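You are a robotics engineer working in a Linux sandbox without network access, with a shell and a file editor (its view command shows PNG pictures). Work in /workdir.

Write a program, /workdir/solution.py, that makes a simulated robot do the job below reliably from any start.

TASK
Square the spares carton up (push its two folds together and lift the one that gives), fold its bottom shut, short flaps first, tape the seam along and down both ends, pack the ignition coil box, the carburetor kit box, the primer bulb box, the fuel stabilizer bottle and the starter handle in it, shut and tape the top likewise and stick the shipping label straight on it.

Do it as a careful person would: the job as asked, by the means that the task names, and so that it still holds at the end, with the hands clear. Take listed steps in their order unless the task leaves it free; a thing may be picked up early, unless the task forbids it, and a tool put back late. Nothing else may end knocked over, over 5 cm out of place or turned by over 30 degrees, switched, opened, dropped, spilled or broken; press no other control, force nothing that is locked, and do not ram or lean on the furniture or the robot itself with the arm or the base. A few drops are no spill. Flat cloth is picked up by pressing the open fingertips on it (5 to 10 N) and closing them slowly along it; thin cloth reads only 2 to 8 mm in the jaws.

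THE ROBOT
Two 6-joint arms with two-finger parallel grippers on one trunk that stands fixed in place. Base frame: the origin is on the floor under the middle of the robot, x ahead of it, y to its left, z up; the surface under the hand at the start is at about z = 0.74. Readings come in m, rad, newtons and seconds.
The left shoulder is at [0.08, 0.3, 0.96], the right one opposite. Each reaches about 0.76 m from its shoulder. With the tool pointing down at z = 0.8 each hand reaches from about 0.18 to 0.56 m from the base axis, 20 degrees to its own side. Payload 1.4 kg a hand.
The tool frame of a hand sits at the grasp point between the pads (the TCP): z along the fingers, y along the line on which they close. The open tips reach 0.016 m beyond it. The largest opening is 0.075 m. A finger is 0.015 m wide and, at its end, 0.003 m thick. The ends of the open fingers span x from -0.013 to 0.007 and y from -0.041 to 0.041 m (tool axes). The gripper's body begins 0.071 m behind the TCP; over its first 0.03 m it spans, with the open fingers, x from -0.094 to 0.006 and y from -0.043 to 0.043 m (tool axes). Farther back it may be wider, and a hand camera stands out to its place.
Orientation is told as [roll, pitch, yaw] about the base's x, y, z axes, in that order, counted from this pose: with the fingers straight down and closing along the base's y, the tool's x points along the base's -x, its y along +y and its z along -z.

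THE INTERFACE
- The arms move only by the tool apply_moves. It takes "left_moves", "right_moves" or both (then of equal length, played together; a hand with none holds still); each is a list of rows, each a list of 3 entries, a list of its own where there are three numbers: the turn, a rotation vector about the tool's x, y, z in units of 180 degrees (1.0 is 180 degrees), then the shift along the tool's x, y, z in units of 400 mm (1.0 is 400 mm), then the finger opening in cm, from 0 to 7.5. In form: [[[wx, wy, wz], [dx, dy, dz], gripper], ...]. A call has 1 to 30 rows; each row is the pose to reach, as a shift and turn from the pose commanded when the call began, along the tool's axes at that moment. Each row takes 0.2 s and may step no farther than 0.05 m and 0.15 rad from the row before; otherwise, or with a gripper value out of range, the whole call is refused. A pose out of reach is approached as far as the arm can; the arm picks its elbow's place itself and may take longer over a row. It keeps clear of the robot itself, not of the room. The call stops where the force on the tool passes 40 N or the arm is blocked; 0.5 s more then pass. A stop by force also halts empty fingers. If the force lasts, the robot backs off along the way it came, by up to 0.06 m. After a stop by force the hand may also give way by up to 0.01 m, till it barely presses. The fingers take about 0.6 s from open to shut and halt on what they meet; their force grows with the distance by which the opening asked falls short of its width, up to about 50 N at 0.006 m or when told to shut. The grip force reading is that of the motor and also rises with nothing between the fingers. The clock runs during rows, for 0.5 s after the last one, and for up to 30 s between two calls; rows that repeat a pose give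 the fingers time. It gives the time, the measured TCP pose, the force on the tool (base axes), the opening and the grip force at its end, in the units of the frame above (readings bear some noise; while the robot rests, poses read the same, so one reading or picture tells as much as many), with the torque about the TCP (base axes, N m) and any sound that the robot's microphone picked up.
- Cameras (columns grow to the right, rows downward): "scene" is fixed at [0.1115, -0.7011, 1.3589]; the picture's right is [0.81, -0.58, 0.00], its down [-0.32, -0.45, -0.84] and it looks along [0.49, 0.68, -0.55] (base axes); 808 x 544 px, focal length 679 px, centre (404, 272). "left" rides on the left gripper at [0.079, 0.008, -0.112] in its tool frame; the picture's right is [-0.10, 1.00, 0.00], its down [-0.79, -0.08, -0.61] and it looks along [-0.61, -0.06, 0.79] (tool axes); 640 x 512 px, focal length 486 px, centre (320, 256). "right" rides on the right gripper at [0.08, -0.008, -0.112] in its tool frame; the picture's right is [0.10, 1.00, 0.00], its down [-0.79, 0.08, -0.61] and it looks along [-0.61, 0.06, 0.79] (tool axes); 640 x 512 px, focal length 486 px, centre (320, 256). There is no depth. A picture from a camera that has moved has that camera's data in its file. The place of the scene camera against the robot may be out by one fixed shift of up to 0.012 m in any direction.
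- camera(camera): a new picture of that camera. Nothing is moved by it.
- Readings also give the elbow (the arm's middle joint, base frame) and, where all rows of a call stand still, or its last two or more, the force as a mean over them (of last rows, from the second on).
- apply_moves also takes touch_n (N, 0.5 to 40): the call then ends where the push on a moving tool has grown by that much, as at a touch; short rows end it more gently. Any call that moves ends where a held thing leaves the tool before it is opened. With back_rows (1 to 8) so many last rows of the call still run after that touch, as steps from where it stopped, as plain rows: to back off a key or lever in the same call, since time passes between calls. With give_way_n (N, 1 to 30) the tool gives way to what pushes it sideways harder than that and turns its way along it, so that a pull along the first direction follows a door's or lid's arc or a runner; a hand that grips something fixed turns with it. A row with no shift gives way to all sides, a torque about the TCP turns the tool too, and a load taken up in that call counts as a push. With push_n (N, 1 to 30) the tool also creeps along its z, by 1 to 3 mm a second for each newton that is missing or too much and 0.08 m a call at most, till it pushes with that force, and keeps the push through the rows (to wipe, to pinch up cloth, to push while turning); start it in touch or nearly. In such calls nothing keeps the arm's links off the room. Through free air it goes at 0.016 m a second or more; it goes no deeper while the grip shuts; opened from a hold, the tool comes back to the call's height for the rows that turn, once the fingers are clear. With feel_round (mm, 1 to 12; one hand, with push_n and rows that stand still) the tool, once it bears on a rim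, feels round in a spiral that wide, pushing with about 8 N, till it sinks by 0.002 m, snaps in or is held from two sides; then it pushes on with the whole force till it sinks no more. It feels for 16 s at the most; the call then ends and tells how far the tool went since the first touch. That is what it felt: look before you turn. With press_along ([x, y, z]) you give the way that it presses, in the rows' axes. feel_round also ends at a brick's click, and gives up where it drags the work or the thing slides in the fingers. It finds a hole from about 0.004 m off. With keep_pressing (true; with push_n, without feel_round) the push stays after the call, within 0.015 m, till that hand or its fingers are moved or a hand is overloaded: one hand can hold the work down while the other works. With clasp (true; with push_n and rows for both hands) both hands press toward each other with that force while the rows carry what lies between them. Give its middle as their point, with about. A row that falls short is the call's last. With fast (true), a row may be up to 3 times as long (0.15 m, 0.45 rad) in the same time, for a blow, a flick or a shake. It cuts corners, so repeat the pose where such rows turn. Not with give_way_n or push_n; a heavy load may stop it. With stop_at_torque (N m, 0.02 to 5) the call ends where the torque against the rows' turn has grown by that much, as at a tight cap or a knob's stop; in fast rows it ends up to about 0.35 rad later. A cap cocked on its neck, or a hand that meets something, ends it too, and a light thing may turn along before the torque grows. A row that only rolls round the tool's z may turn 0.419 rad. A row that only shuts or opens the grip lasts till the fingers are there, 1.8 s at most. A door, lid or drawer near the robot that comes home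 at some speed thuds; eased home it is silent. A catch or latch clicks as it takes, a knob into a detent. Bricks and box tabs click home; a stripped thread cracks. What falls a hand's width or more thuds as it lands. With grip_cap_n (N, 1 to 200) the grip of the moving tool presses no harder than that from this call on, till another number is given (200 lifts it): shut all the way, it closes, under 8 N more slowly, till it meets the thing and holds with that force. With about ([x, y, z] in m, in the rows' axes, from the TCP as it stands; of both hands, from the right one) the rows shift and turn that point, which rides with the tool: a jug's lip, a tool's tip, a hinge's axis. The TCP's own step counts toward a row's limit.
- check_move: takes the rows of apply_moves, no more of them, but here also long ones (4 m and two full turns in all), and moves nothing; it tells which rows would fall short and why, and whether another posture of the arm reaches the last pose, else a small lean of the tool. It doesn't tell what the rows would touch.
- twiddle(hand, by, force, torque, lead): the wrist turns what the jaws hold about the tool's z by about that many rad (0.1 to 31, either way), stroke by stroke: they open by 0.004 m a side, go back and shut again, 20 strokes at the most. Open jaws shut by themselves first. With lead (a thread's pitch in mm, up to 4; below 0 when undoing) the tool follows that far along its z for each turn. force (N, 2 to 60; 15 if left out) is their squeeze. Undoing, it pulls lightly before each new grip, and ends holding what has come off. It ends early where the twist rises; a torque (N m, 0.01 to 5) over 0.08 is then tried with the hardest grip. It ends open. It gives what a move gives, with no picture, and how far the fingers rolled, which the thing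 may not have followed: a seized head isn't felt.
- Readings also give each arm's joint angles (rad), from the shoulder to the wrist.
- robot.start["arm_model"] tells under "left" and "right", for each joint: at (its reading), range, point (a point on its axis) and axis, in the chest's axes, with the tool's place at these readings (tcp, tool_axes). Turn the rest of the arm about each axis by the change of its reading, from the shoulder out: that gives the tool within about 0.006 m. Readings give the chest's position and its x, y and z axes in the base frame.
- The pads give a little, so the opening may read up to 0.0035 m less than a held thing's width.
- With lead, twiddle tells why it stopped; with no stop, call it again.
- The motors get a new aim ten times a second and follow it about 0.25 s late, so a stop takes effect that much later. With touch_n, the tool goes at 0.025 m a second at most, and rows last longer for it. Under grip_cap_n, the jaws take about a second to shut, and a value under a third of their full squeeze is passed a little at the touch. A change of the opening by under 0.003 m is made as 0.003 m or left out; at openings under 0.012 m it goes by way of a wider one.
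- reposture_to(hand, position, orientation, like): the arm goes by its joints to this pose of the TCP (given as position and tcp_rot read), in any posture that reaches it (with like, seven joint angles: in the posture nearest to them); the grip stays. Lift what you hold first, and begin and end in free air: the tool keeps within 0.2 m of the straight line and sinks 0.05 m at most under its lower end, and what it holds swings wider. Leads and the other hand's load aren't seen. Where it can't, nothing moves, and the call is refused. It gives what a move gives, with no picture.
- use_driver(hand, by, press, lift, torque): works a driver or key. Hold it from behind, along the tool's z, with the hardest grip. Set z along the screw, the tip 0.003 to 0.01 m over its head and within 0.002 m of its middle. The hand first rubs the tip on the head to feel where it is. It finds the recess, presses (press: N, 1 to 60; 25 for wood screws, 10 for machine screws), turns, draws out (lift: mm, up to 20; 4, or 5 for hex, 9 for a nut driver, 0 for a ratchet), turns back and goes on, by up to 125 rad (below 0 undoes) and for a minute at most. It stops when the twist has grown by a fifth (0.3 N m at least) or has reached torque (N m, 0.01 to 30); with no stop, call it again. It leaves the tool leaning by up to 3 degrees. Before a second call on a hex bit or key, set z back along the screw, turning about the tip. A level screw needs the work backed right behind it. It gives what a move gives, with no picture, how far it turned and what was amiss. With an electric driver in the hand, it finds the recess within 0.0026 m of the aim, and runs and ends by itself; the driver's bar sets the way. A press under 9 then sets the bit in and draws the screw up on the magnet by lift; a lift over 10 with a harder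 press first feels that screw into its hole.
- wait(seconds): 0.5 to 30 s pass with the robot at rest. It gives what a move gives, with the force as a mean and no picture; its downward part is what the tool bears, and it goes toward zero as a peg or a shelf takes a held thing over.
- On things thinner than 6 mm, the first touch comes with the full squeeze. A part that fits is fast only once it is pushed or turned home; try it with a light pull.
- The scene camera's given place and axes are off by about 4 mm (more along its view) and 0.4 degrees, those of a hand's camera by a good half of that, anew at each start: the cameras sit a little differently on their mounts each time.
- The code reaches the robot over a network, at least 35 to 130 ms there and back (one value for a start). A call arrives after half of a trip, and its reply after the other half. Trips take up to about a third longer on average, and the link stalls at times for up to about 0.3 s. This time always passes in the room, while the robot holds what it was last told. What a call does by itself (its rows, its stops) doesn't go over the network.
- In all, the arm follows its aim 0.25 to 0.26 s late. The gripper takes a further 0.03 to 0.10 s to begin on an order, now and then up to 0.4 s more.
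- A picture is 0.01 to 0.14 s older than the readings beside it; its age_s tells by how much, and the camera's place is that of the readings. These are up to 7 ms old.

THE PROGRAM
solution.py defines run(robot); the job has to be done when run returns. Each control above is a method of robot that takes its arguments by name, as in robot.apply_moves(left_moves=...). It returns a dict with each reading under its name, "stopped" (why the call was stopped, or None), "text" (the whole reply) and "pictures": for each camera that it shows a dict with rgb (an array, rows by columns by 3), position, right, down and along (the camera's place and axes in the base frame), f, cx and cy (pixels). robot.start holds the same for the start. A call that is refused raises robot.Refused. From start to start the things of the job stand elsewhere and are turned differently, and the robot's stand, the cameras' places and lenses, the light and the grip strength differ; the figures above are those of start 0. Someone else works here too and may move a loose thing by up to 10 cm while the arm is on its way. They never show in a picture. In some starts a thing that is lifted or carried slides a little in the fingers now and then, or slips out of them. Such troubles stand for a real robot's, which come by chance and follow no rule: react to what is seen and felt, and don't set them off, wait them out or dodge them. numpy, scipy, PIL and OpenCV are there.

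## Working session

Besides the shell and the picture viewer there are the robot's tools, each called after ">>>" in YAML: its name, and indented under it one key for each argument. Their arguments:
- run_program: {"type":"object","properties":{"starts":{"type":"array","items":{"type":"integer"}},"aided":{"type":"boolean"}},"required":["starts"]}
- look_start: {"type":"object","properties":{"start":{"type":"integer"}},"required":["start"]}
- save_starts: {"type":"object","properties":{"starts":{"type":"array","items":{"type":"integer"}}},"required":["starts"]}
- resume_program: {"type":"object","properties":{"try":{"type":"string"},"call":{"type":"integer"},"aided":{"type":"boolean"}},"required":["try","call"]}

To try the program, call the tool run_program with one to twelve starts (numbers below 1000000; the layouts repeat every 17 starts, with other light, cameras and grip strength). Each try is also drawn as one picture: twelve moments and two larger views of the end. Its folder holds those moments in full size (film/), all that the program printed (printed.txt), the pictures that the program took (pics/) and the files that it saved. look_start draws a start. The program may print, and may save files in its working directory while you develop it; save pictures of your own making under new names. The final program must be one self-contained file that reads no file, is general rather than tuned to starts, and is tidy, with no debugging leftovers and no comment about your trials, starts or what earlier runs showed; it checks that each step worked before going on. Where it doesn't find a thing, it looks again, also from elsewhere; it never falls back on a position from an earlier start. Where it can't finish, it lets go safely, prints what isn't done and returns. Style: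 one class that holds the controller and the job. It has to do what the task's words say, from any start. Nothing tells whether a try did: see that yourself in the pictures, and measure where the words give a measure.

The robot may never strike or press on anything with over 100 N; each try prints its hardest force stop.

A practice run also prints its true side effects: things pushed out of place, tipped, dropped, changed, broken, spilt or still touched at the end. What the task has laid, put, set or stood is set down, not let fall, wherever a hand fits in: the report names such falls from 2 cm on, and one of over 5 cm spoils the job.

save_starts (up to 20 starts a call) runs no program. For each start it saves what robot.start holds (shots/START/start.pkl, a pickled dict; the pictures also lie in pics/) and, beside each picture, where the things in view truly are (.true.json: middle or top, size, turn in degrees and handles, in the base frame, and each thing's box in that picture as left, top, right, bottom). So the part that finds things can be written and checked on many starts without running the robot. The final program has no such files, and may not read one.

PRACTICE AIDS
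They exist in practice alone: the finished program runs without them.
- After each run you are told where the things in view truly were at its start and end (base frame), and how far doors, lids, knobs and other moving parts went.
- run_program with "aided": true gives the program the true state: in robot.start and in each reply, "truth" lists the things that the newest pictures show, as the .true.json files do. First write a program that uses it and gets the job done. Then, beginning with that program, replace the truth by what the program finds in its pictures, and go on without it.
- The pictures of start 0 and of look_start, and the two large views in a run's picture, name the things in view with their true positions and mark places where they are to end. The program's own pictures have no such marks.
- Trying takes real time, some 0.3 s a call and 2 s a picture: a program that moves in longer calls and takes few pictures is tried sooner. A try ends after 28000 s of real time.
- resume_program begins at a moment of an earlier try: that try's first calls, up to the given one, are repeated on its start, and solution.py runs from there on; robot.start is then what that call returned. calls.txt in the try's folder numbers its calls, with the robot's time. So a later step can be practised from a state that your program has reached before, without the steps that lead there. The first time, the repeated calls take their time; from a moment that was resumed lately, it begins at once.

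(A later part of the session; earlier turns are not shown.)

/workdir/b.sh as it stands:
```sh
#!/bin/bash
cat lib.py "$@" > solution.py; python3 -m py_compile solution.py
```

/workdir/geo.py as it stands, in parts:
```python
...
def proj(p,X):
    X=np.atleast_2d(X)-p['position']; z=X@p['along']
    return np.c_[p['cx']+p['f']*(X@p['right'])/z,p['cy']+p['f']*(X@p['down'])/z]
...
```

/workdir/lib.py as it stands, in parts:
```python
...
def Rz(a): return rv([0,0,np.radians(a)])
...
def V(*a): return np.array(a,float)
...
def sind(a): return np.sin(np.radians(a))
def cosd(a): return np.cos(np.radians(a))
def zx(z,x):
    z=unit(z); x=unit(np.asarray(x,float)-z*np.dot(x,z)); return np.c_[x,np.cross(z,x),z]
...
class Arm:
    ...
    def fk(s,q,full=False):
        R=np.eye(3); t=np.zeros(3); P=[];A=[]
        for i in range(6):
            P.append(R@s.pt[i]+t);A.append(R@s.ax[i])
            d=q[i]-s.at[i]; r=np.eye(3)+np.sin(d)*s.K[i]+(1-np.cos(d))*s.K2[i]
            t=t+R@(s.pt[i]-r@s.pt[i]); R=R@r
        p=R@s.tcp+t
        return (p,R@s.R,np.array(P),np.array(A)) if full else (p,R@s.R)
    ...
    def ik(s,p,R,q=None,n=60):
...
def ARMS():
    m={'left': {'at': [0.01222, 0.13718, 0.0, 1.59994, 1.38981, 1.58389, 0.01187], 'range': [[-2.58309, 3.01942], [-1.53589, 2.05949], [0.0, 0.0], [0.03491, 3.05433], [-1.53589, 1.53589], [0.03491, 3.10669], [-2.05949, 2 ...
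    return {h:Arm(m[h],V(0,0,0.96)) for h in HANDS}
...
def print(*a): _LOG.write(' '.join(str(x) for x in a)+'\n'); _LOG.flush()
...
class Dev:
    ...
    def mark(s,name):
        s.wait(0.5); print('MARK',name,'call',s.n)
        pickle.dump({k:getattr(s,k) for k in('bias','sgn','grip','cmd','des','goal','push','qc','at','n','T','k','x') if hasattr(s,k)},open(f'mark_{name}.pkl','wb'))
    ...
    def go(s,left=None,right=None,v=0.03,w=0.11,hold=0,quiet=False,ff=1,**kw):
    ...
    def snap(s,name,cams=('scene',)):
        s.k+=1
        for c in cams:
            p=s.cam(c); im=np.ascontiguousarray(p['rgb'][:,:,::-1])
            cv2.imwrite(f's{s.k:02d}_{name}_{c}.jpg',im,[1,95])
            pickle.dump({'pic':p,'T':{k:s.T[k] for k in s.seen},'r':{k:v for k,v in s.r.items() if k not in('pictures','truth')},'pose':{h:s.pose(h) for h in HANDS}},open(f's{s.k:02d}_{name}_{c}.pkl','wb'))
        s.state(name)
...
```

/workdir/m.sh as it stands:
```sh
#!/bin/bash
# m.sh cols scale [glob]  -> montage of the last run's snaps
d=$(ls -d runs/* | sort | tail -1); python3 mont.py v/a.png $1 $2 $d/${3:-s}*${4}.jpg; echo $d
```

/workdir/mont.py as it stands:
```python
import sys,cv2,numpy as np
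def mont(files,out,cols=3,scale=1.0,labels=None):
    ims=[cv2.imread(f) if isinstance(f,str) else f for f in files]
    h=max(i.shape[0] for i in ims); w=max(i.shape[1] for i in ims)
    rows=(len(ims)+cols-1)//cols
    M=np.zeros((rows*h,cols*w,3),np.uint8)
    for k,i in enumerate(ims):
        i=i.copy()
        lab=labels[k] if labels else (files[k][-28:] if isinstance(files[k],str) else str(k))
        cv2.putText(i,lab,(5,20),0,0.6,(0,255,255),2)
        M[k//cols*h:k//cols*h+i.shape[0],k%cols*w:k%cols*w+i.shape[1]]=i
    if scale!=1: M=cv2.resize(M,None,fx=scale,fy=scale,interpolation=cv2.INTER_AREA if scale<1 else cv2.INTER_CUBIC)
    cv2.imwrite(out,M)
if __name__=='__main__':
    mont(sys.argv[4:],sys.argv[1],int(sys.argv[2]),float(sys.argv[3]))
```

>>> run_program:
  starts: [3]
  aided: true

```text
start 3: the program ran to its end; ended at 27 s after 25 calls; force stops 0; side effects: none; picture: runs/014_start3/film.png
truly, at the start (base frame, m): spares carton middle [0.357, 0.124, 0.742], turned -76.0 degrees; ignition coil box middle [0.568, 0.298, 0.758], turned -24.0 degrees; spares carton inside top [0.316, 0.114, 0.818], turned -76.0 degrees; carburetor kit box middle [0.275, 0.443, 0.752], turned 23.0 degrees; primer bulb box middle [0.443, 0.494, 0.756], turned -74.0 degrees; fuel stabilizer bottle middle [0.397, 0.355, 0.753], turned -61.0 degrees; starter handle middle [0.289, 0.322, 0.75], turned -93.0 degrees; shipping label middle [0.549, -0.338, 0.815], turned -63.0 degrees; spares carton back bottom flap middle [0.308, -0.042, 0.751], turned to 0.0 degrees (shut 90.0, open 0.0); spares carton right bottom flap middle [0.319, -0.071, 0.744], turned to -0.0 degrees (shut 90.0, open 0.0); spares carton front bottom flap middle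 [0.273, 0.103, 0.742], turned to 0.0 degrees (shut 90.0, open 0.0); spares carton back wall middle [0.392, -0.022, 0.751], turned to 178.0 degrees (shut 90.0, open 0.0); spares carton left bottom flap middle [0.27, 0.134, 0.748], turned to 0.0 degrees (shut 90.0, open 0.0); spares carton right wall middle [0.399, -0.052, 0.744], turned to 2.0 degrees (shut 90.0, open 0.0); spares carton left wall middle [0.35, 0.153, 0.748], turned to 2.0 degrees (shut 90.0, open 0.0); spares carton back top flap middle [0.476, -0.002, 0.751], turned to 0.0 degrees (shut 90.0, open 0.0)
truly, at the end (base frame, m): spares carton middle [0.357, 0.124, 0.742], turned -76.0 degrees; ignition coil box middle [0.568, 0.298, 0.758], turned -24.0 degrees; spares carton inside top [0.316, 0.114, 0.818], turned -76.0 degrees; carburetor kit box middle [0.275, 0.443, 0.752], turned 23.0 degrees; primer bulb box middle [0.443, 0.494, 0.756], turned -74.0 degrees; fuel stabilizer bottle middle [0.397, 0.355, 0.753], turned -61.0 degrees; starter handle middle [0.289, 0.322, 0.75], turned -93.0 degrees; shipping label middle [0.549, -0.338, 0.815], turned -63.0 degrees; red tape gun middle [0.403, -0.347, 0.769], turned 92.0 degrees; label feeder middle [0.572, -0.326, 0.777], turned -63.0 degrees; spares carton left wall middle [0.35, 0.153, 0.748], turned to 2.0 degrees (shut 90.0, open 0.0); spares carton left top flap middle [0.43, 0.172, 0.748], turned to 0.0 degrees (shut 90.0, open 0.0); spares carton left bottom flap middle [0.27, 0.134, 0.748], turned to 0.0 degrees (shut 90.0, open 0.0); spares carton front top flap middle [0.441, 0.144, 0.742], turned to 0.0 degrees (shut 90.0, open 0.0); spares carton front bottom flap middle [0.273, 0.103, 0.742], turned to 0.0 degrees (shut 90.0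, open 0.0)
truly, parts that move: spares carton back bottom flap turns from 90 (shut) to 0 (open) degrees: 0 at the start, 0 to 0 on the way, 0 at the end; spares carton right bottom flap turns from 90 (shut) to 0 (open) degrees: -0 at the start, -0 to -0 on the way, -0 at the end; spares carton front bottom flap turns from 90 (shut) to 0 (open) degrees: 0 at the start, 0 to 0 on the way, 0 at the end; spares carton back wall turns from 90 (shut) to 0 (open) degrees: 178 at the start, 178 to 178 on the way, 178 at the end; spares carton left bottom flap turns from 90 (shut) to 0 (open) degrees: 0 at the start, 0 to 0 on the way, 0 at the end; spares carton right wall turns from 90 (shut) to 0 (open) degrees: 2 at the start, 2 to 2 on the way, 2 at the end; spares carton left wall turns from 90 (shut) to 0 (open) degrees: 2 at the start, 2 to 2 on the way, 2 at the end; spares carton back top flap turns from 90 (shut) to 0 (open) degrees: 0 at the start, 0 to 0 on the way, 0 at the end
```

```bash
cd /workdir; cat $(./m.sh 3 0.9)/log.txt | grep -v '^ #' | cut -c1-130
```

```text
skip 180 85 180 True 0.9172060976670361
skip 180 85 0 True 0.9154329165626165
  IKERR right 0.0163
== g180_85 #4 carton [0.357, 0.124, 0.742] -76.0 0  kbf=0 ktf=0 kw=178 rbf=0 rtf=0 rw=2
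  IKERR right 0.0516
== g180_55 #8 carton [0.357, 0.124, 0.742] -76.0 0  kbf=0 ktf=0 kw=178 rbf=0 rtf=0 rw=2
== g90_35 #12 carton [0.357, 0.124, 0.742] -76.0 0  kbf=0 ktf=0 kw=178 rbf=0 rtf=0 rw=2
== g135_35 #16 carton [0.357, 0.124, 0.742] -76.0 0  kbf=0 ktf=0 kw=178 rbf=0 rtf=0 rw=2
skip 45 40 180 True 0.8079254462107344
skip 45 40 0 True 0.7190639328881696
skip 45 40 90 True 0.7700876786758564
skip 45 40 -90 False 0.7721208935224347
skip 0 50 180 True 0.8124497039089906
skip 0 50 0 True 0.7453735348450549
skip 0 50 90 True 0.7807000471259028
skip 0 50 -90 True 0.7834942974424085
== g180_50 #20 carton [0.357, 0.124, 0.742] -76.0 0  kbf=0 lbf=0 ltf=0 lw=2 rbf=0 rw=2
== g-90_50 #24 carton [0.357, 0.124, 0.742] -76.0 0  fbf=0 ftf=0 lbf=0 ltf=0 lw=2 rbf=0
```

View /workdir/v/a.png

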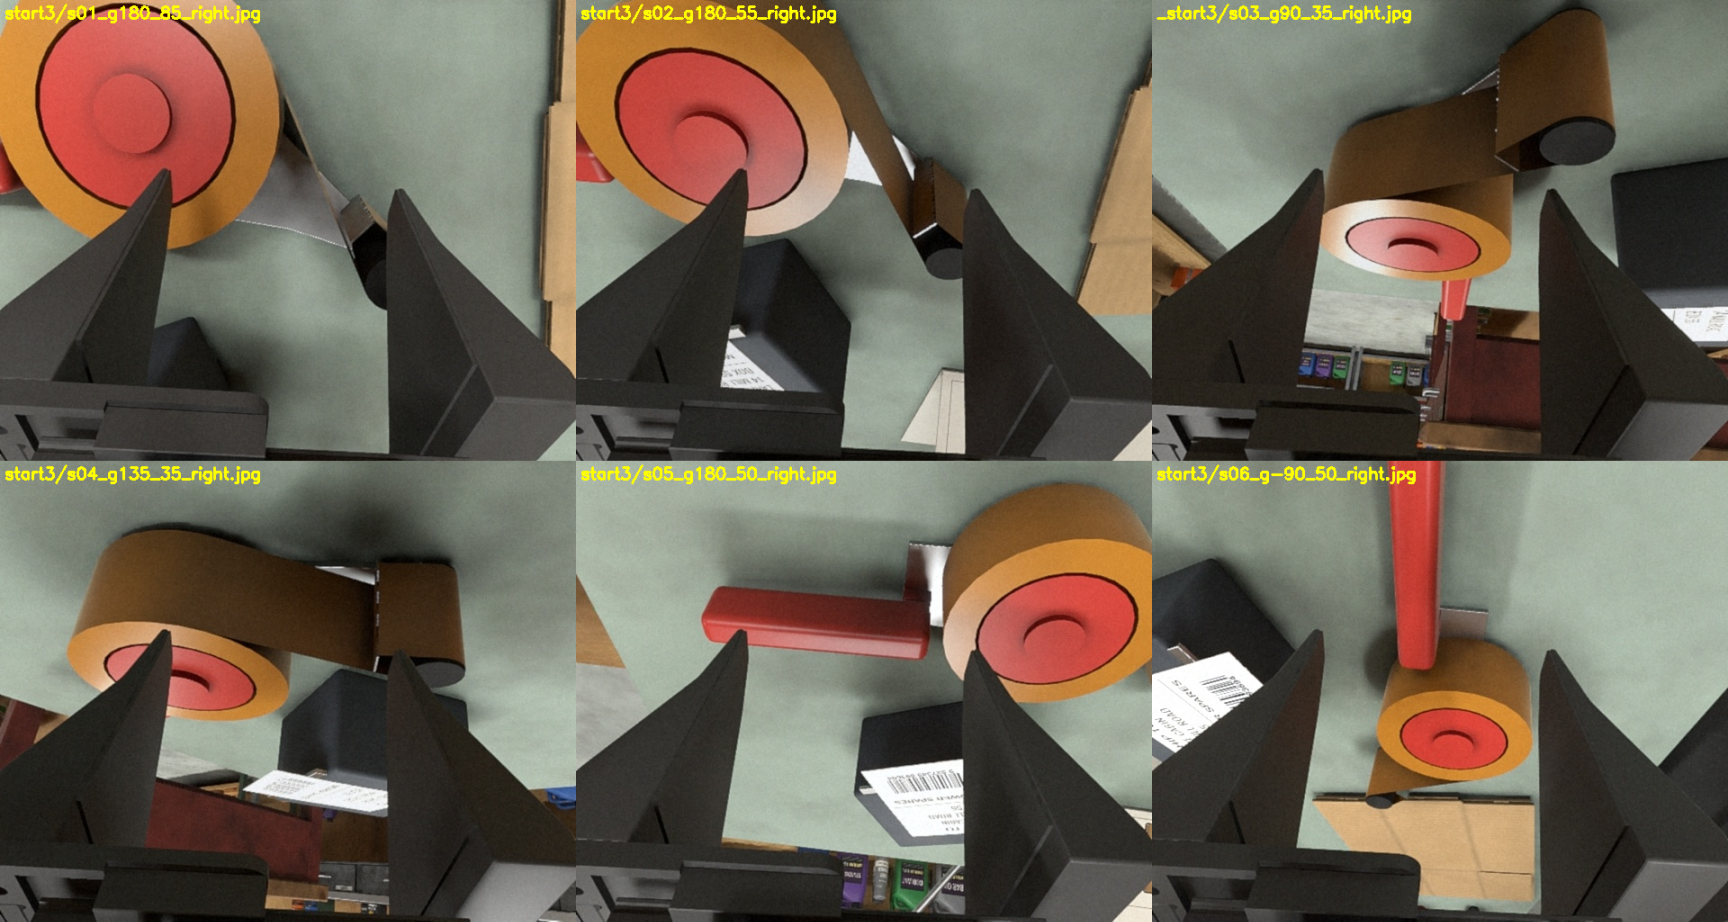

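```bash
cd /workdir; cat > t4.py <<'E'
from lib import *
import glob
from geo import proj
from mont import mont
o=V(0.403,-0.347,0.74); G=Rz(92)
def orth(p,z,x0,x1,y0,y1,res):
    xs=np.arange(x0,x1,res); ys=np.arange(y1,y0,-res)
    X=np.stack(np.broadcast_arrays(xs[None,:],ys[:,None],z),-1).reshape(-1,3)@G.T+o
    uv=(proj(p,X)-0.5).reshape(len(ys),len(xs),2).astype('f4')
    im=cv2.remap(np.ascontiguousarray(p['rgb'][:,:,::-1]),uv[...,0],uv[...,1],cv2.INTER_CUBIC); im=(255*(im/255)**0.6).astype('u1')
    for x in np.arange(-.2,.2,.01):
        c=int((x-x0)/res); cv2.line(im,(c,0),(c,6),(255,255,0),1); cv2.putText(im,'%d'%round(x*100),(c,18),0,.4,(0,0,0),1)
        r=int((y1-x)/res); cv2.line(im,(0,r),(6,r),(255,255,0),1); cv2.putText(im,'%d'%round(x*100),(8,r+4),0,.4,(0,0,0),1)
        for y in np.arange(-.2,.2,.01): cv2.circle(im,(c,int((y1-y)/res)),1,(255,255,0),-1)
    return im
P=[pickle.load(open(f,'rb'))['pic'] for f in sorted(glob.glob('runs/014_start3/s*.pkl'))]
mont([orth(P[i],0.055,0.07,0.18,-0.08,0.03,0.0002) for i in(1,2,3)]+[orth(P[0],0.055,-0.04,0.18,-0.11,0.11,0.0004),orth(P[4],0.042,-0.18,0.04,-0.11,0.11,0.0004),orth(P[5],0.042,-0.18,0.04,-0.11,0.11,0.0004)],'v/a.png',3)
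E
python3 t4.py
```

```text
(no output)
```

View /workdir/v/a.png

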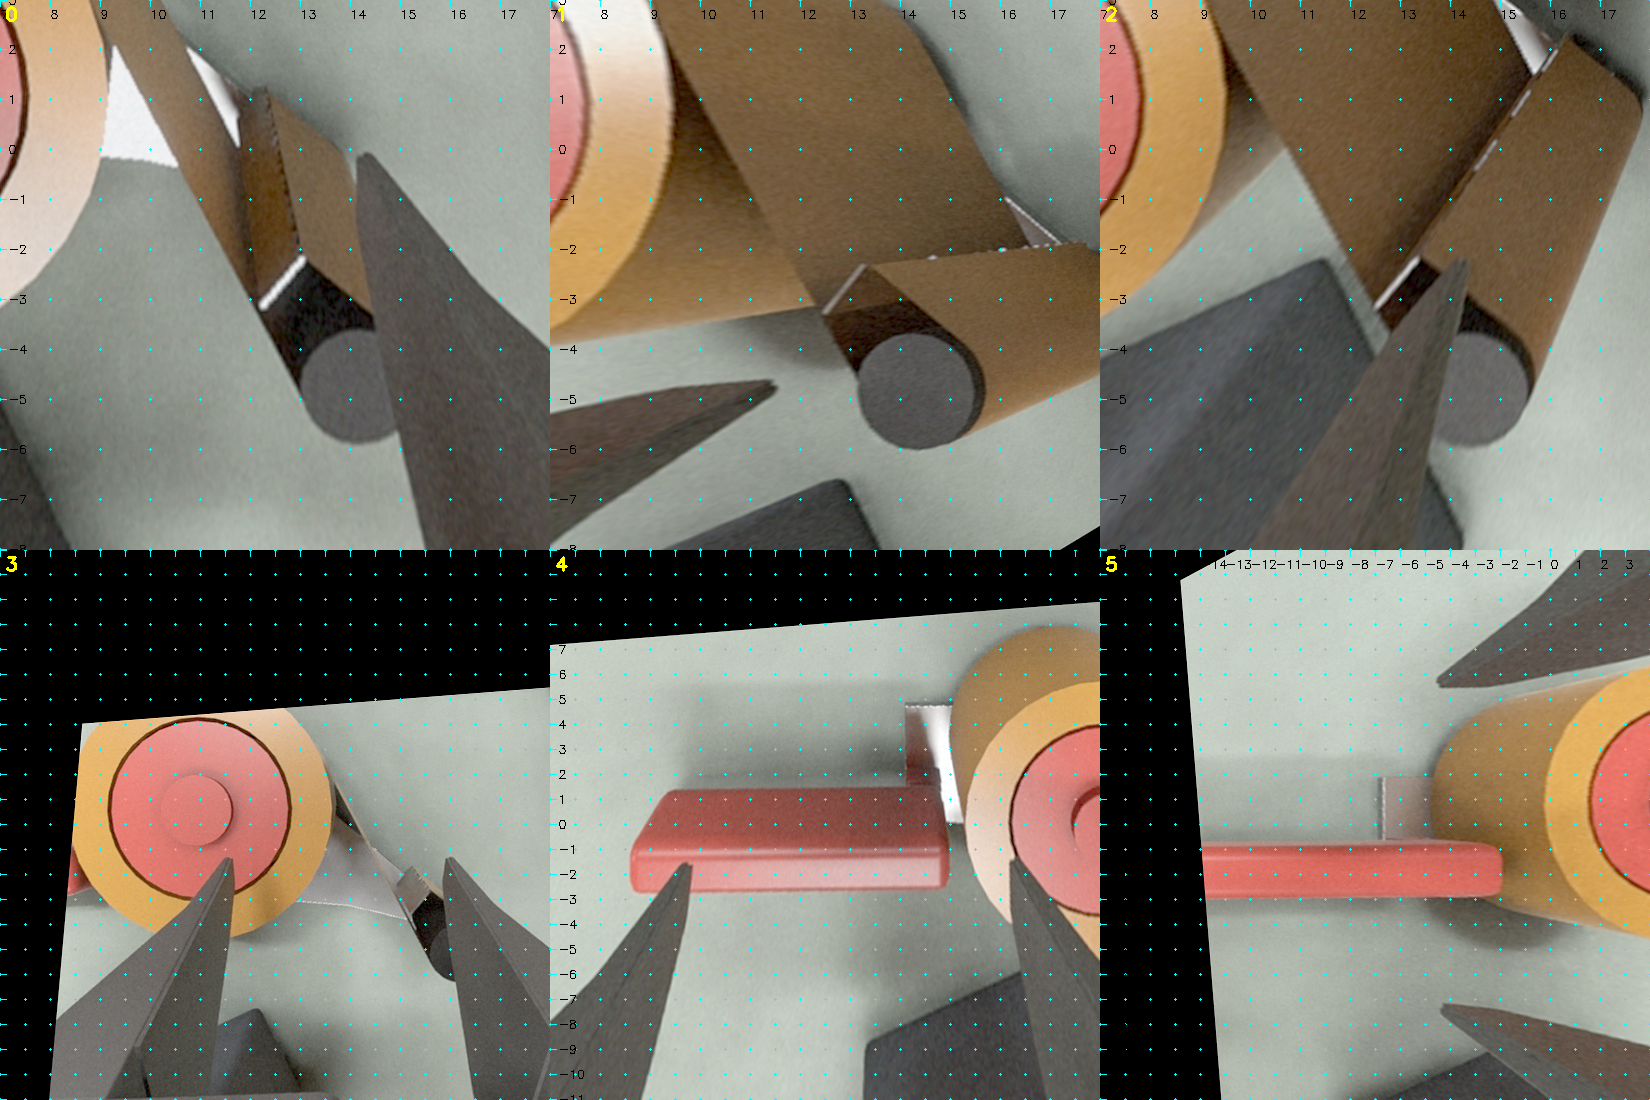

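```bash
cd /workdir
cat > t5.py <<'E'
from lib import *
A=ARMS(); a=A['left']
HP=np.array([(x,y,z) for y in(-.043,.043) for x,z in[(-.094,-.071),(.006,-.071),(-.094,-.101)]]+[(.1,y,z) for y in(-.01,.025) for z in(-.1,-.135)])
for x in(.34,.40,.46):
  for beta in(35,45,55,65):
    for z in(.81,.87,.93):
      s=''
      for u in range(0,181,10):
        U=V(cosd(u),0,-sind(u)); zt=V(0,-1,0)*cosd(beta)+U*sind(beta); R=zx(zt,V(-sind(u),0,-cosd(u)))
        p=V(x,.11,z)-.016*zt; best=None
        for q0 in(V(0,.5,1.8,.5,1,0),V(0,.8,2.2,-.8,1,0),V(0,.9,1,1.4,1,0)):
            q,e=a.ik(p,R,q0)
            if e<1e-3: best=q;break
        if best is None: s+='  . '; continue
        P=np.vstack([p+HP@R.T,a.fk(q,True)[2][3:]-.035*UP]); s+='%3d '%((P[:,2].min()-.74)*1e3)
      print(x,beta,z,s)
E
python3 t5.py
```

```text
0.34 35 0.81   .   .   .   6  22  41  59  79  83  84  68  51  35  20   7  -4   .   .   . 
0.34 35 0.87   .   .  51  66  82 101 119 139 143 144 128 111  95  80  67   .   .   .   . 
0.34 35 0.93   .  99 111 126 142 161 179 199 203 204 188 171 155 140   .   .   .   .   . 
0.34 45 0.81   .   .   .  15  34  55  75  96  99 101  84  67  49  33  17   .   .   .   . 
0.34 45 0.87   .   .  58  75  94 115 135 156 159 161 144 127 109  93   .   .   .   .   . 
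0.34 45 0.93   . 102 118 135 154 175 195 216 219 221 204 187 169   .   .   .   .   .   . 
0.34 55 0.81   .   .   .  23  45  67  89 111 114 116  99  81  63  45   .   .   .   .   . 
0.34 55 0.87   .   .  63  83 105 127 149 171 174 176 159 141 123 105   .   .   .   .   . 
0.34 55 0.93   . 105 123 143 165 187 209 231 234 236 219 201 183   .   .   .   .   .   . 
0.34 65 0.81   .   .   .  30  54  78 101 124 128 130 113  94  75  56   .   .   .   .   . 
0.34 65 0.87   .   .  68  90 114 138 161 184 188 190 173 154 135   .   .   .   .   .   . 
0.34 65 0.93   . 107 128 150 174 198 221 244 248 250 233 214   .   .   .   .   .   .   . 
0.4 35 0.81   .   .  -8   6  22  41  59  79  83  84  68  51  35  20   .   .   .   .   . 
0.4 35 0.87   .   .  51  66  82 101 119 139 143 144 128 111  95  80   .   .   .   .   . 
0.4 35 0.93  90  99 111 126 142 161 179 199 203 204 188 171 155   .   .   .   .   .   . 
0.4 45 0.81   .   .   .  15  34  55  75  96  99 101  84  67  49  33   .   .   .   .   . 
0.4 45 0.87   .   .  58  75  94 115 135 156 159 161 144 127 109   .   .   .   .   .   . 
0.4 45 0.93   . 102 118 135 154 175 195 216 219 221 204 187   .   .   .   .   .   .   . 
0.4 55 0.81   .   .   .  23  45  67  89 111 114 116  99  81  63   .   .   .   .   .   . 
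0.4 55 0.87   .   .  63  83 105 127 149 171 174 176 159 141 123   .   .   .   .   .   . 
0.4 55 0.93   . 105 123 143 165 187 209 231 234 236 219 201   .   .   .   .   .   .   . 
0.4 65 0.81   .   .   8  30  54  78 101 124 128 130 113  94  75   .   .   .   .   .   . 
0.4 65 0.87   .   .  68  90 114 138 161 184 188 190 173 154   .   .   .   .   .   .   . 
0.4 65 0.93   . 107 128 150 174 198 221 244 248 250 233   .   .   .   .   .   .   .   . 
0.46 35 0.81   .   .  -8   6  22  41  59  79  83  84  68  51  35   .   .   .   .   .   . 
0.46 35 0.87   .  39  51  66  82 101 119 139 143 144 128 111   .   .   .   .   .   .   . 
0.46 35 0.93  90  99 111 126 142 161 179 199 203 204 188 171   .   .   .   .   .   .   . 
0.46 45 0.81   .   .  -1  15  34  55  75  96  99 101  84  67   .   .   .   .   .   .   . 
0.46 45 0.87   .  42  58  75  94 115 135 156 159 161 144 127   .   .   .   .   .   .   . 
0.46 45 0.93  90 102 118 135 154 175 195 216 219 221 204   .   .   .   .   .   .   .   . 
0.46 55 0.81   .   .   3  23  45  67  89 111 114 116  99  81   .   .   .   .   .   .   . 
0.46 55 0.87   .  45  63  83 105 127 149 171 174 176 159   .   .   .   .   .   .   .   . 
0.46 55 0.93  90 105 123 143 165 187 209 231 234 236 219   .   .   .   .   .   .   .   . 
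0.46 65 0.81   .   .   8  30  54  78 101 124 128 130 113   .   .   .   .   .   .   .   . 
0.46 65 0.87   .  47  68  90 114 138 161 184 188 190 173   .   .   .   .   .   .   .   . 
0.46 65 0.93  90 107 128 150 174 198 221 244 248 250   .   .   .   .   .   .   .   .   . 
```

```bash
cd /workdir; cat >> lib.py <<'E'
def ik0(a,p,R):
    """closed form, vectorised; returns q (n,6), margin to joint limits, points elbow,P4,W"""
    p=np.atleast_2d(p); R=R.reshape(-1,3,3); b=a.pt[0]*V(1,1,0); n0=a.ax[1]; f0=np.cross(n0,UP)
    cx=lambda X:X@f0+1j*X[2]
    W0=a.pt[5]+a.ax[5]*((a.pt[4]-a.pt[5])@a.ax[5]); S=cx(a.pt[1]-b); u=cx(a.pt[2]-a.pt[1]); v=cx(a.pt[3]-a.pt[2]); w=cx(W0-a.pt[3])
    z0=a.R[:,2]; W=p+R@(a.R.T@(W0-a.tcp)); az=np.arctan2(W[:,1]-b[1],W[:,0]-b[0]); f=np.c_[np.cos(az),np.sin(az),0*az]; n=np.cross(UP,f)
    z=R[:,:,2]; d=(z*f).sum(1)+1j*z[:,2]; dl=-np.angle(d/cx(z0))
    P=((W-b)*f).sum(1)+1j*W[:,2]-w*np.exp(-1j*dl); D=P-S
    cg=(abs(D)**2-abs(u)**2-abs(v)**2)/(2*abs(u)*abs(v)); g=np.arccos(np.clip(cg,-1,1))+np.angle(v/u)
    s=-np.angle(D/(u+v*np.exp(-1j*g))); psi=(np.arcsin(np.clip((z*n).sum(1),-1,1))-np.arcsin(z0@n0))*np.sign(np.cross(a.ax[4],z0)@n0)
    e=cx(a.ax[4])*np.exp(-1j*dl); a5=f*e.real[:,None]+UP*e.imag[:,None]
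    rho=np.angle((a.ax[4]@a.R[:,0]+1j*a.ax[4]@a.R[:,1])/((a5*R[:,:,0]).sum(1)+1j*(a5*R[:,:,1]).sum(1)))*np.sign(a.ax[5]@z0)
    q=a.at+np.c_[a.ax[0][2]*(az-np.arctan2(f0[1],f0[0])),s,g,dl-s-g,psi,rho]; mid=a.rng.mean(1); q=(q-mid+np.pi)%(2*np.pi)-np.pi+mid
    m=np.minimum(q-a.rng[:,0],a.rng[:,1]-q); m[:,2]=np.where(cg>1,-(cg-1)*3,m[:,2])
    un=lambda c:b+f*c.real[:,None]+UP*c.imag[:,None]
    return q,m,np.stack([un(S+u*np.exp(-1j*s)),un(P),W],1)
E
python3 - <<'E'
import sys; sys.path.insert(0,'/workdir')
from lib import *
A=ARMS(); rng=np.random.default_rng(0)
for h in HANDS:
    a=A[h]; Q=rng.uniform([-1.2,0,.6,-1.2,.3,-2],[1.5,1.3,2.4,1.4,2.8,2],(200,6)); F=[a.fk(q) for q in Q]
    q,m,P=ik0(a,np.array([f[0] for f in F]),np.array([f[1] for f in F])); print(np.median(np.abs(q-Q),0),np.percentile(np.abs(q-Q),90,0))
E
cat > e7.py <<'E'
def tipat(tip,R,g=0,F=0*UP): return (tip-0.016*R[:,2]+0.003*R[:,0],R,g,F)
def frame(d):
    T=d.T; c=T['spares carton']; return c
def run(robot):
    d=Dev(robot,3,'/workdir/runs/012_start3/mark_sq.pkl')
    c=d.T['spares carton']; o=V(*c['centre'][:2],0.74); C=Rz(c['yaw']); ex,ey=C[:,0],C[:,1]
    def tool(dirn,phi): return zx(dirn*cosd(phi)-UP*sind(phi),-ey)
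    B=o+0.105*ex+0.0035*UP
    def arc(th,F,up=0):
        b=B+0.15*(ex*cosd(th)+UP*sind(th)); return tipat(b+0.003*ex+up*UP,tool(-ex,np.interp(th,[110,150],[60,78])),0,-F*UP)
    d.go(right=arc(97,6),hold=1)
    d.go(left=[(d.goal['left'][0]-0.02*ex+0.02*UP,None,None,0*UP),(d.goal['left'][0]-0.12*ex+0.17*UP,)])
    d.go(right=[arc(t,5) for t in range(100,151,5)],v=0.01); d.snap('a150',['right'])
    d.go(right=[arc(t,2) for t in range(145,94,-5)]+[arc(90,0,0.01),arc(85,0,0.04)],v=0.01); d.snap('rel',['right','scene'])
    d.mark('square')
    c=d.T['spares carton']; C=Rz(c['yaw']); M=V(*c['centre'][:2],0.74+0.0785)
    def clasp(M,C,u,gap,F,beta=55):
        ex=C[:,0]; ey=C[:,1]; U=ey*cosd(u)-UP*sind(u); X=-ey*sind(u)-UP*cosd(u)
        return {h:tipat(M-s*ex*(0.1085+0.002+gap),zx(s*ex*cosd(beta)+U*sind(beta),X),0,s*F*ex) for h,s in(('left',1),('right',-1))}
    k=clasp(M,C,80,0.03,0)
    d.go(left=[(k['left'][0]+.08*UP,k['left'][1]),k['left']],right=[(k['right'][0]+.12*UP,k['right'][1]),k['right']])
    d.go(**clasp(M,C,80,0,0),v=.01); d.go(**clasp(M,C,80,0,7),hold=1); d.snap('clasp',['scene'])
    d.go(**clasp(M+.03*UP,C,80,0,7),v=.015); M=V(.42,.03,M[2]); C=Rz(-90)
    d.go(**clasp(M+.03*UP,C,80,0,7),v=.02);d.snap('moved',['scene']); d.go(**clasp(M,C,80,0,7),v=.01); d.go(**clasp(M,C,80,0,0)); d.go(**clasp(M,C,80,0.025,0),v=.015); d.snap('down',['scene'])
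    c=d.T['spares carton']; C=Rz(c['yaw']); M=V(*c['centre'][:2],0.74+0.0785)
    d.go(**clasp(M,C,38,0.025,0)); d.go(**clasp(M,C,38,0,0),v=.01); d.go(**clasp(M,C,38,0,7),hold=1); d.snap('clasp2',['scene'])
    for k in range(1,7):
        a=15*k; m=V(M[0]+(.36-M[0])*k/6,M[1],0.74+0.015+0.0785*cosd(a)+0.123*sind(a))
        d.go(**clasp(m,C,38+a,0,7),v=.02)
        if k%2==0: d.snap(f'tip{a}')
    m[2]=0.74+0.123
    d.go(**clasp(m,C,128,0,7),v=.006); d.go(**clasp(m,C,128,0,0)); d.go(**clasp(m,C,128,0.025,0),v=.015); d.snap('up',['scene'])
    d.go(**clasp(m,C,90,0.05,0)); d.go(**clasp(m+.12*UP,C,90,0.08,0)); d.snap('up2',['scene','left','right']); d.mark('up'); print(d.T)
E
./b.sh e7.py
```

```text
[0.     0.0001 0.0001 0.0001 0.     0.    ] [0.0001 0.0002 0.0004 0.0003 0.0001 0.0001]
[0.     0.     0.     0.0001 0.     0.0001] [0.     0.     0.0001 0.0002 0.     0.0002]
```

>>> resume_program:
  try: "012_start3"
  call: 45
  aided: true

```text
start 3: the program ran to its end; ended at 94 s after 42 calls; force stops 0; side effects: none; picture: runs/015_start3/film.png
truly, at the start (base frame, m): spares carton middle [0.357, 0.124, 0.742], turned -76.0 degrees; ignition coil box middle [0.568, 0.298, 0.758], turned -24.0 degrees; spares carton inside top [0.316, 0.114, 0.818], turned -76.0 degrees; carburetor kit box middle [0.275, 0.443, 0.752], turned 23.0 degrees; primer bulb box middle [0.443, 0.494, 0.756], turned -74.0 degrees; fuel stabilizer bottle middle [0.397, 0.355, 0.753], turned -61.0 degrees; starter handle middle [0.289, 0.322, 0.75], turned -93.0 degrees; shipping label middle [0.549, -0.338, 0.815], turned -63.0 degrees; spares carton back bottom flap middle [0.308, -0.042, 0.751], turned to 0.0 degrees (shut 90.0, open 0.0); spares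 carton right bottom flap middle [0.319, -0.071, 0.744], turned to -0.0 degrees (shut 90.0, open 0.0); spares carton front bottom flap middle [0.273, 0.103, 0.742], turned to 0.0 degrees (shut 90.0, open 0.0); spares carton back wall middle [0.392, -0.022, 0.751], turned to 178.0 degrees (shut 90.0, open 0.0); spares carton left bottom flap middle [0.27, 0.134, 0.748], turned to 0.0 degrees (shut 90.0, open 0.0); spares carton right wall middle [0.399, -0.052, 0.744], turned to 2.0 degrees (shut 90.0, open 0.0); spares carton left wall middle [0.35, 0.153, 0.748], turned to 2.0 degrees (shut 90.0, open 0.0); spares carton back top flap middle [0.476, -0.002, 0.751], turned to 0.0 degrees (shut 90.0, open 0.0)
truly, at the end (base frame, m): spares carton middle [0.278, 0.032, 0.864], turned -90.0 degrees; ignition coil box middle [0.568, 0.298, 0.758], turned -24.0 degrees; spares carton inside top [0.355, 0.032, 0.906], turned -90.0 degrees; carburetor kit box middle [0.275, 0.443, 0.752], turned 23.0 degrees; primer bulb box middle [0.443, 0.494, 0.756], turned -74.0 degrees; starter handle middle [0.289, 0.322, 0.75], turned -93.0 degrees; shipping label middle [0.549, -0.338, 0.815], turned -63.0 degrees; spares carton left bottom flap middle [0.355, 0.14, 0.946], turned to 0.0 degrees (shut 90.0, open 0.0); spares carton right bottom flap middle [0.355, -0.073, 0.946], turned to -0.0 degrees (shut 90.0, open 0.0); spares carton left wall middle [0.355, 0.14, 0.864], turned to 90.9 degrees (shut 90.0, open 0.0); spares carton right wall middle [0.355, -0.073, 0.864], turned to 90.9 degrees (shut 90.0, open 0.0); spares carton back bottom flap middle [0.432, 0.035, 0.95], turned to 0.0 degrees (shut 90.0, open 0.0); spares carton front bottom flap middle [0.278, 0.032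, 0.95], turned to 0.1 degrees (shut 90.0, open 0.0); spares carton left top flap middle [0.355, 0.139, 0.782], turned to 1.3 degrees (shut 90.0, open 0.0); spares carton right top flap middle [0.355, -0.073, 0.782], turned to -0.0 degrees (shut 90.0, open 0.0); spares carton back wall middle [0.432, 0.035, 0.864], turned to 89.1 degrees (shut 90.0, open 0.0)
truly, parts that move: spares carton back bottom flap turns from 90 (shut) to 0 (open) degrees: 0 at the start, 0 to 0 on the way, 0 at the end; spares carton right bottom flap turns from 90 (shut) to 0 (open) degrees: -0 at the start, -0 to -0 on the way, -0 at the end; spares carton front bottom flap turns from 90 (shut) to 0 (open) degrees: 0 at the start, 0 to 0.1 on the way, 0.1 at the end; spares carton back wall turns from 90 (shut) to 0 (open) degrees: 178 at the start, 45 to 178 on the way, 89.1 at the end; spares carton left bottom flap turns from 90 (shut) to 0 (open) degrees: 0 at the start, 0 to 0 on the way, 0 at the end; spares carton right wall turns from 90 (shut) to 0 (open) degrees: 2 at the start, 2 to 135 on the way, 90.9 at the end; spares carton left wall turns from 90 (shut) to 0 (open) degrees: 2 at the start, 2 to 135 on the way, 90.9 at the end; spares carton back top flap turns from 90 (shut) to 0 (open) degrees: 0 at the start, 0 to 0 on the way, 0 at the end
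```

```bash
cd /workdir; cat $(./m.sh 4 0.5)/log.txt | cut -c1-150
```

```text
 #46 t=46.5 r p [0.372 0.035 0.904] e [-0.9  1.2 -2.3] deg [0.2 0.6 0.3] F [-1.0, -0.3, 5.4] w 0.0 q [0.63 0.67 1.31 0.9  1.08 0.45]
 #47 t=49.3 l p [0.297 0.359 0.921] e [-0.  -1.3 -2.4] deg [-0.4  0.1  0. ] F [0.0, 0.0, -0.6] w 0.0 q [-0.55  0.23  1.91  1.21  1.04 -0.34]
 #48 t=54.0 r p [0.349 0.136 0.85 ] e [  1.7 -11.2  15.8] deg [-1.1  0.1 -0.1] F [-1.1, -5.1, 9.0] w 0.0 q [0.91 1.22 0.42 1.34 1.41 0.68]
== a150 #49 carton [0.351, 0.157, 0.742] -77.0 0  kbf=0 ktf=0 kw=45 fbf=0 lbf=0 lw=135 rbf=0 rtf=0 rw=135
 #50 t=60.3 r p [0.381 0.002 0.941] e [ 0.7 -1.6 -5.5] deg [-0.4  0.2 -0.1] F [-1.0, -0.3, -1.0] w 0.0 q [0.56 0.61 1.25 1.05 1.08 0.37]
== rel #52 carton [0.349, 0.164, 0.742] -77.0 0  kbf=0 ktf=0 kw=95 fbf=0 ftf=0 lbf=0 lw=84 rbf=0 rtf=0 rw=84
MARK square call 53
 #54 t=63.3 l p [0.31  0.307 0.831] e [-0.1 -2.  -0.1] deg [-0.1 -0.  -0.2] F [0.1, 0.2, 0.6] w 0.0 q [-0.4   0.23  2.31  0.56  0.94 -0.2 ]
 #54 t=63.3 r p [0.375 0.017 0.834] e [-2.1  0.2  2.9] deg [-0.2 -0.2 -0.2] F [0.6, -0.7, 0.5] w 0.0 q [0.59 0.6  1.75 0.35 1.06 0.4 ]
 #55 t=64.5 l p [0.316 0.278 0.829] e [-1.4 -1.4 -2. ] deg [-0.6  0.4 -0.2] F [0.4, 1.3, 0.3] w 0.0 q [-0.3   0.22  2.35  0.48  0.94 -0.07]
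 #55 t=64.5 r p [0.369 0.046 0.833] e [-2.1 -0.6  1.7] deg [-0.3  0.2  0.1] F [-2.5, -1.9, 0.4] w 0.0 q [0.66 0.63 1.69 0.34 1.08 0.47]
 #56 t=66.0 l p [0.315 0.277 0.829] e [-1.8 -2.8 -1.4] deg [-0.6  0.2 -0.1] F [-0.8, 7.6, -0.7] w 0.0 q [-0.29  0.21  2.36  0.47  0.94 -0.07]
 #56 t=66.0 r p [0.371 0.05  0.834] e [-0.2  3.8  3.5] deg [ 0.5 -0.3  0. ] F [1.4, -7.1, -1.5] w 0.0 q [0.66 0.64 1.69 0.33 1.08 0.48]
== clasp #57 carton [0.349, 0.172, 0.742] -77.0 0  kbf=0 ktf=0 kw=95 fbf=0 ftf=0 lbf=0 lw=84 rbf=0 rtf=0 rw=84
 #58 t=67.1 l p [0.315 0.276 0.86 ] e [-2.4 -3.3 -0.4] deg [-0.7  0.7 -0.1] F [-1.6, 5.8, 0.1] w 0.0 q [-0.29  0.13  2.3   0.62  0.94 -0.06]
 #58 t=67.1 r p [0.367 0.048 0.853] e [-3.5  1.5 -7.9] deg [-0.3  0.5  0.1] F [1.2, -7.2, -1.2] w 0.0 q [0.66 0.6  1.66 0.41 1.08 0.48]
 #59 t=69.6 l p [0.411 0.144 0.862] e [-3.7 -5.6  1.4] deg [-0.9  0.4 -0.5] F [-2.2, 6.6, -0.6] w 0.0 q [0.16 0.46 1.85 0.57 0.98 0.19]
 #59 t=69.6 r p [ 0.415 -0.089  0.857] e [ 0.5  1.2 -4.1] deg [-0.2  0.  -0. ] F [3.0, -4.2, -0.4] w 0.0 q [0.31 0.45 1.87 0.4  1.04 0.35]
== moved #60 carton [0.407, 0.036, 0.77] -90.0 11  kbf=0 ktf=0 kw=95 fbf=0 lbf=0 lw=84 rbf=0 rtf=0 rw=84
 #61 t=70.9 l p [0.412 0.144 0.833] e [-3.3 -5.8  2.6] deg [-1.   0.2 -0.4] F [-0.2, 5.3, 1.4] w 0.0 q [0.16 0.52 1.9  0.46 0.98 0.2 ]
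 #61 t=70.9 r p [ 0.416 -0.088  0.832] e [0.8 1.4 1.1] deg [ 0.4 -0.6  0.1] F [0.7, -5.8, 1.2] w 0.0 q [0.31 0.5  1.92 0.3  1.03 0.34]
 #62 t=72.3 l p [0.412 0.147 0.829] e [-3.  -2.5 -1.5] deg [-0.   0.4 -0. ] F [-1.4, 0.3, 1.6] w 0.0 q [0.15 0.52 1.9  0.46 0.99 0.19]
 #62 t=72.3 r p [ 0.416 -0.092  0.831] e [ 1.4 -2.2  0.3] deg [-0.  -0.6  0. ] F [-0.3, 0.0, -0.2] w 0.0 q [0.3  0.5  1.92 0.3  1.04 0.34]
 #63 t=73.2 l p [0.414 0.175 0.83 ] e [-1.1 -0.2 -1.1] deg [0.1 0.1 0.1] F [-1.2, 0.0, 0.0] w 0.0 q [0.08 0.52 1.89 0.51 0.98 0.11]
 #63 t=73.2 r p [ 0.412 -0.117  0.826] e [-2.5 -2.1 -5.3] deg [-0.2  0.6 -0.2] F [0.3, 0.5, -0.9] w 0.0 q [0.24 0.5  1.94 0.34 1.01 0.27]
== down #64 carton [0.422, 0.035, 0.742] -89.0 0  kbf=0 ktf=0 kw=95 fbf=0 lbf=0 lw=84 rbf=0 rtf=0 rw=84
 #65 t=75.3 l p [0.408 0.178 0.825] e [ 0.7 -1.1  0.8] deg [ 0.  -0.  -0.2] F [-1.0, 0.3, 1.4] w 0.0 q [ 0.1   0.28  2.63 -0.71  1.05  0.1 ]
 #65 t=75.3 r p [ 0.412 -0.109  0.826] e [-0.2  0.9  1.7] deg [-0.2 -0.   0.2] F [0.0, 0.6, 0.9] w 0.0 q [ 0.35  0.31  2.59 -0.81  1.22  0.2 ]
 #66 t=76.5 l p [0.407 0.153 0.825] e [-0.9 -1.4  0.4] deg [-0.3 -0.  -0.1] F [-0.1, 0.3, 0.4] w 0.0 q [ 0.2   0.3   2.63 -0.76  1.13  0.16]
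 #66 t=76.5 r p [ 0.413 -0.085  0.825] e [ 0.6 -0.1  0.4] deg [-0.1 -0.1 -0.3] F [-0.4, -0.1, 0.1] w 0.0 q [ 0.43  0.34  2.56 -0.82  1.3   0.25]
 #67 t=78.0 l p [0.406 0.151 0.825] e [-1.2 -3.8  0.8] deg [-0.4  0.  -0.5] F [-0.4, 7.3, 0.3] w 0.0 q [ 0.2   0.3   2.62 -0.76  1.13  0.16]
 #67 t=78.0 r p [ 0.412 -0.081  0.826] e [0.3 4.  2. ] deg [ 0.6 -0.2  0.2] F [-0.4, -6.2, 0.3] w 0.0 q [ 0.44  0.35  2.55 -0.83  1.29  0.26]
== clasp2 #68 carton [0.423, 0.036, 0.742] -89.0 0  kbf=0 ktf=0 kw=91 fbf=0 lbf=0 lw=88 rbf=0 rtf=0 rw=88
 #69 t=79.3 l p [0.396 0.152 0.867] e [-3.1 -2.4 -3.8] deg [-0.7  1.2 -0.4] F [0.6, 5.7, -2.2] w 0.0 q [ 0.18  0.13  2.37 -0.08  1.07  0.19]
 #69 t=79.3 r p [ 0.404 -0.082  0.871] e [ 0.9  2.8 -0.5] deg [0.6 0.2 0.5] F [-0.4, -5.2, -2.6] w 0.0 q [ 0.4   0.17  2.31 -0.19  1.19  0.31]
 #70 t=80.5 l p [0.389 0.151 0.895] e [-2.9 -3.  -0.9] deg [-0.6  0.8 -0.3] F [-2.2, 6.7, -1.7] w 0.0 q [0.16 0.18 2.1  0.39 1.02 0.21]
 #70 t=80.5 r p [ 0.397 -0.083  0.898] e [1.1 2.  2.5] deg [ 0.9 -0.4 -0.1] F [0.0, -6.4, -0.2] w 0.0 q [0.36 0.2  2.07 0.24 1.1  0.36]
== tip30 #71 carton [0.365, 0.034, 0.817] -89.0 29  kbf=0 ktf=0 kw=91 fbf=0 lbf=0 ltf=1 lw=88 rbf=0 rtf=0 rw=88
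 #72 t=81.7 l p [0.383 0.151 0.912] e [-1.2 -3.4  1.5] deg [-0.7  0.5 -0. ] F [-2.2, 6.3, -2.2] w 0.0 q [0.15 0.32 1.84 0.76 0.98 0.21]
 #72 t=81.7 r p [ 0.39  -0.083  0.912] e [1.9 1.7 2.1] deg [ 0.5 -0.5 -0.2] F [-2.0, -7.2, -0.4] w 0.0 q [0.34 0.32 1.82 0.61 1.02 0.37]
 #73 t=83.1 l p [0.376 0.151 0.916] e [-1.6 -3.4  2.1] deg [-0.6 -0.  -0.3] F [-1.0, 5.3, -1.1] w 0.0 q [0.14 0.49 1.62 1.08 0.94 0.19]
 #73 t=83.1 r p [ 0.385 -0.083  0.916] e [3.3 1.8 2.1] deg [ 0.6 -0.8  0.2] F [1.0, -5.8, -0.5] w 0.0 q [0.31 0.49 1.59 0.93 0.94 0.35]
== tip60 #74 carton [0.314, 0.034, 0.861] -89.0 59  kbf=0 kw=91 fbf=0 lbf=0 lw=88 rbf=0 rtf=0 rw=88
 #75 t=84.3 l p [0.371 0.151 0.911] e [ 0.1 -3.3  3.3] deg [-0.8 -0.6 -0.2] F [-3.6, 4.8, -0.9] w 0.0 q [0.13 0.69 1.43 1.34 0.9  0.17]
 #75 t=84.3 r p [ 0.377 -0.083  0.908] e [1.8 2.1 1.1] deg [ 0.8 -0.8  0. ] F [-2.5, -4.7, -0.5] w 0.0 q [0.3  0.68 1.4  1.19 0.86 0.32]
  IKERR left 0.0125
 #76 t=85.6 l p [0.37  0.151 0.887] e [ 6.4 -4.1 -3.4] deg [-0.9 -3.   0.1] F [-3.3, 5.5, -0.5] w 0.0 q [0.12 0.9  1.27 1.52 0.87 0.15]
 #76 t=85.6 r p [ 0.37  -0.083  0.891] e [2.4 1.8 0.7] deg [ 0.7 -1.1 -0.3] F [-1.4, -6.3, -0.9] w 0.0 q [0.29 0.9  1.24 1.42 0.8  0.29]
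== tip90 #77 carton [0.284, 0.033, 0.869] -91.0 87  kbf=0 kw=88 fbf=0 lbf=0 ltf=1 lw=91 rbf=0 rtf=0 rw=91
  IKERR left 0.0083
 #78 t=86.9 l p [0.364 0.151 0.881] e [ 0.1 -3.9  5.5] deg [-1.3 -0.3  0.6] F [0.6, 5.3, 0.6] w 0.0 q [0.12 0.92 1.29 1.52 0.86 0.14]
 #78 t=86.9 r p [ 0.369 -0.082  0.878] e [1.1 2.2 3.1] deg [ 0.9 -0.7 -0.5] F [-0.1, -4.9, 1.3] w 0.0 q [0.29 0.92 1.26 1.38 0.79 0.29]
 #79 t=88.3 l p [0.363 0.155 0.878] e [-0.8  0.3  2.9] deg [-0.7  0.1  0.4] F [-0.7, 0.8, 0.3] w 0.0 q [0.11 0.93 1.29 1.52 0.87 0.14]
 #79 t=88.3 r p [ 0.368 -0.086  0.876] e [ 0.4 -1.4  1. ] deg [ 0.8 -0.2 -0.3] F [0.1, 0.3, 0.2] w 0.0 q [0.28 0.92 1.26 1.39 0.8  0.27]
  IKERR left 0.0102
 #80 t=89.3 l p [0.367 0.181 0.872] e [ 4.   0.9 -3.3] deg [-0.1 -1.8  0.3] F [-0.2, -0.1, 0.8] w 0.0 q [0.05 0.93 1.29 1.52 0.92 0.09]
 #80 t=89.3 r p [ 0.368 -0.111  0.874] e [-0.1 -1.7 -1.4] deg [ 0.2  0.2 -0.2] F [1.1, 0.2, -0.5] w 0.0 q [0.22 0.92 1.28 1.43 0.83 0.21]
== up #81 carton [0.278, 0.032, 0.864] -90.0 90  kbf=0 kw=89 fbf=0 lbf=0 ltf=1 lw=90 rbf=0 rtf=0 rw=90
 #82 t=91.3 l p [0.353 0.205 0.873] e [-1.1  0.7 -3.4] deg [0.1 0.5 0. ] F [1.5, 0.3, 0.0] w 0.0 q [-0.    0.38  1.94  0.84  0.96  0.03]
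 #82 t=91.3 r p [ 0.36  -0.136  0.875] e [ 0.4 -1.2 -1.4] deg [ 0.2  0.5 -0.1] F [2.0, 0.4, 0.9] w 0.0 q [0.2  0.35 1.95 0.68 0.96 0.22]
 #83 t=92.9 l p [0.354 0.234 0.992] e [ 0.5 -1.1 -3.7] deg [ 0.1  0.3 -0. ] F [0.1, -0.5, -0.6] w 0.0 q [-0.09  0.29  1.56  1.36  0.96 -0.07]
 #83 t=92.9 r p [ 0.36  -0.166  0.993] e [-0.4 -1.2 -3.3] deg [-0.   0.2 -0.2] F [1.0, 0.5, -0.8] w 0.0 q [0.12 0.23 1.62 1.19 0.96 0.11]
== up2 #86 carton [0.278, 0.032, 0.864] -90.0 90  kbf=0 kw=89 fbf=0 lbf=0 ltf=1 lw=90 rbf=0 rtf=0 rw=90
MARK up call 87
{'spares carton': {'name': 'spares carton', 'centre': [0.278, 0.032, 0.864], 'size': [0.21, 0.096, 0.004], 'yaw': -90.0, 'tilt': 90, 'foot_top_z': [0.
```

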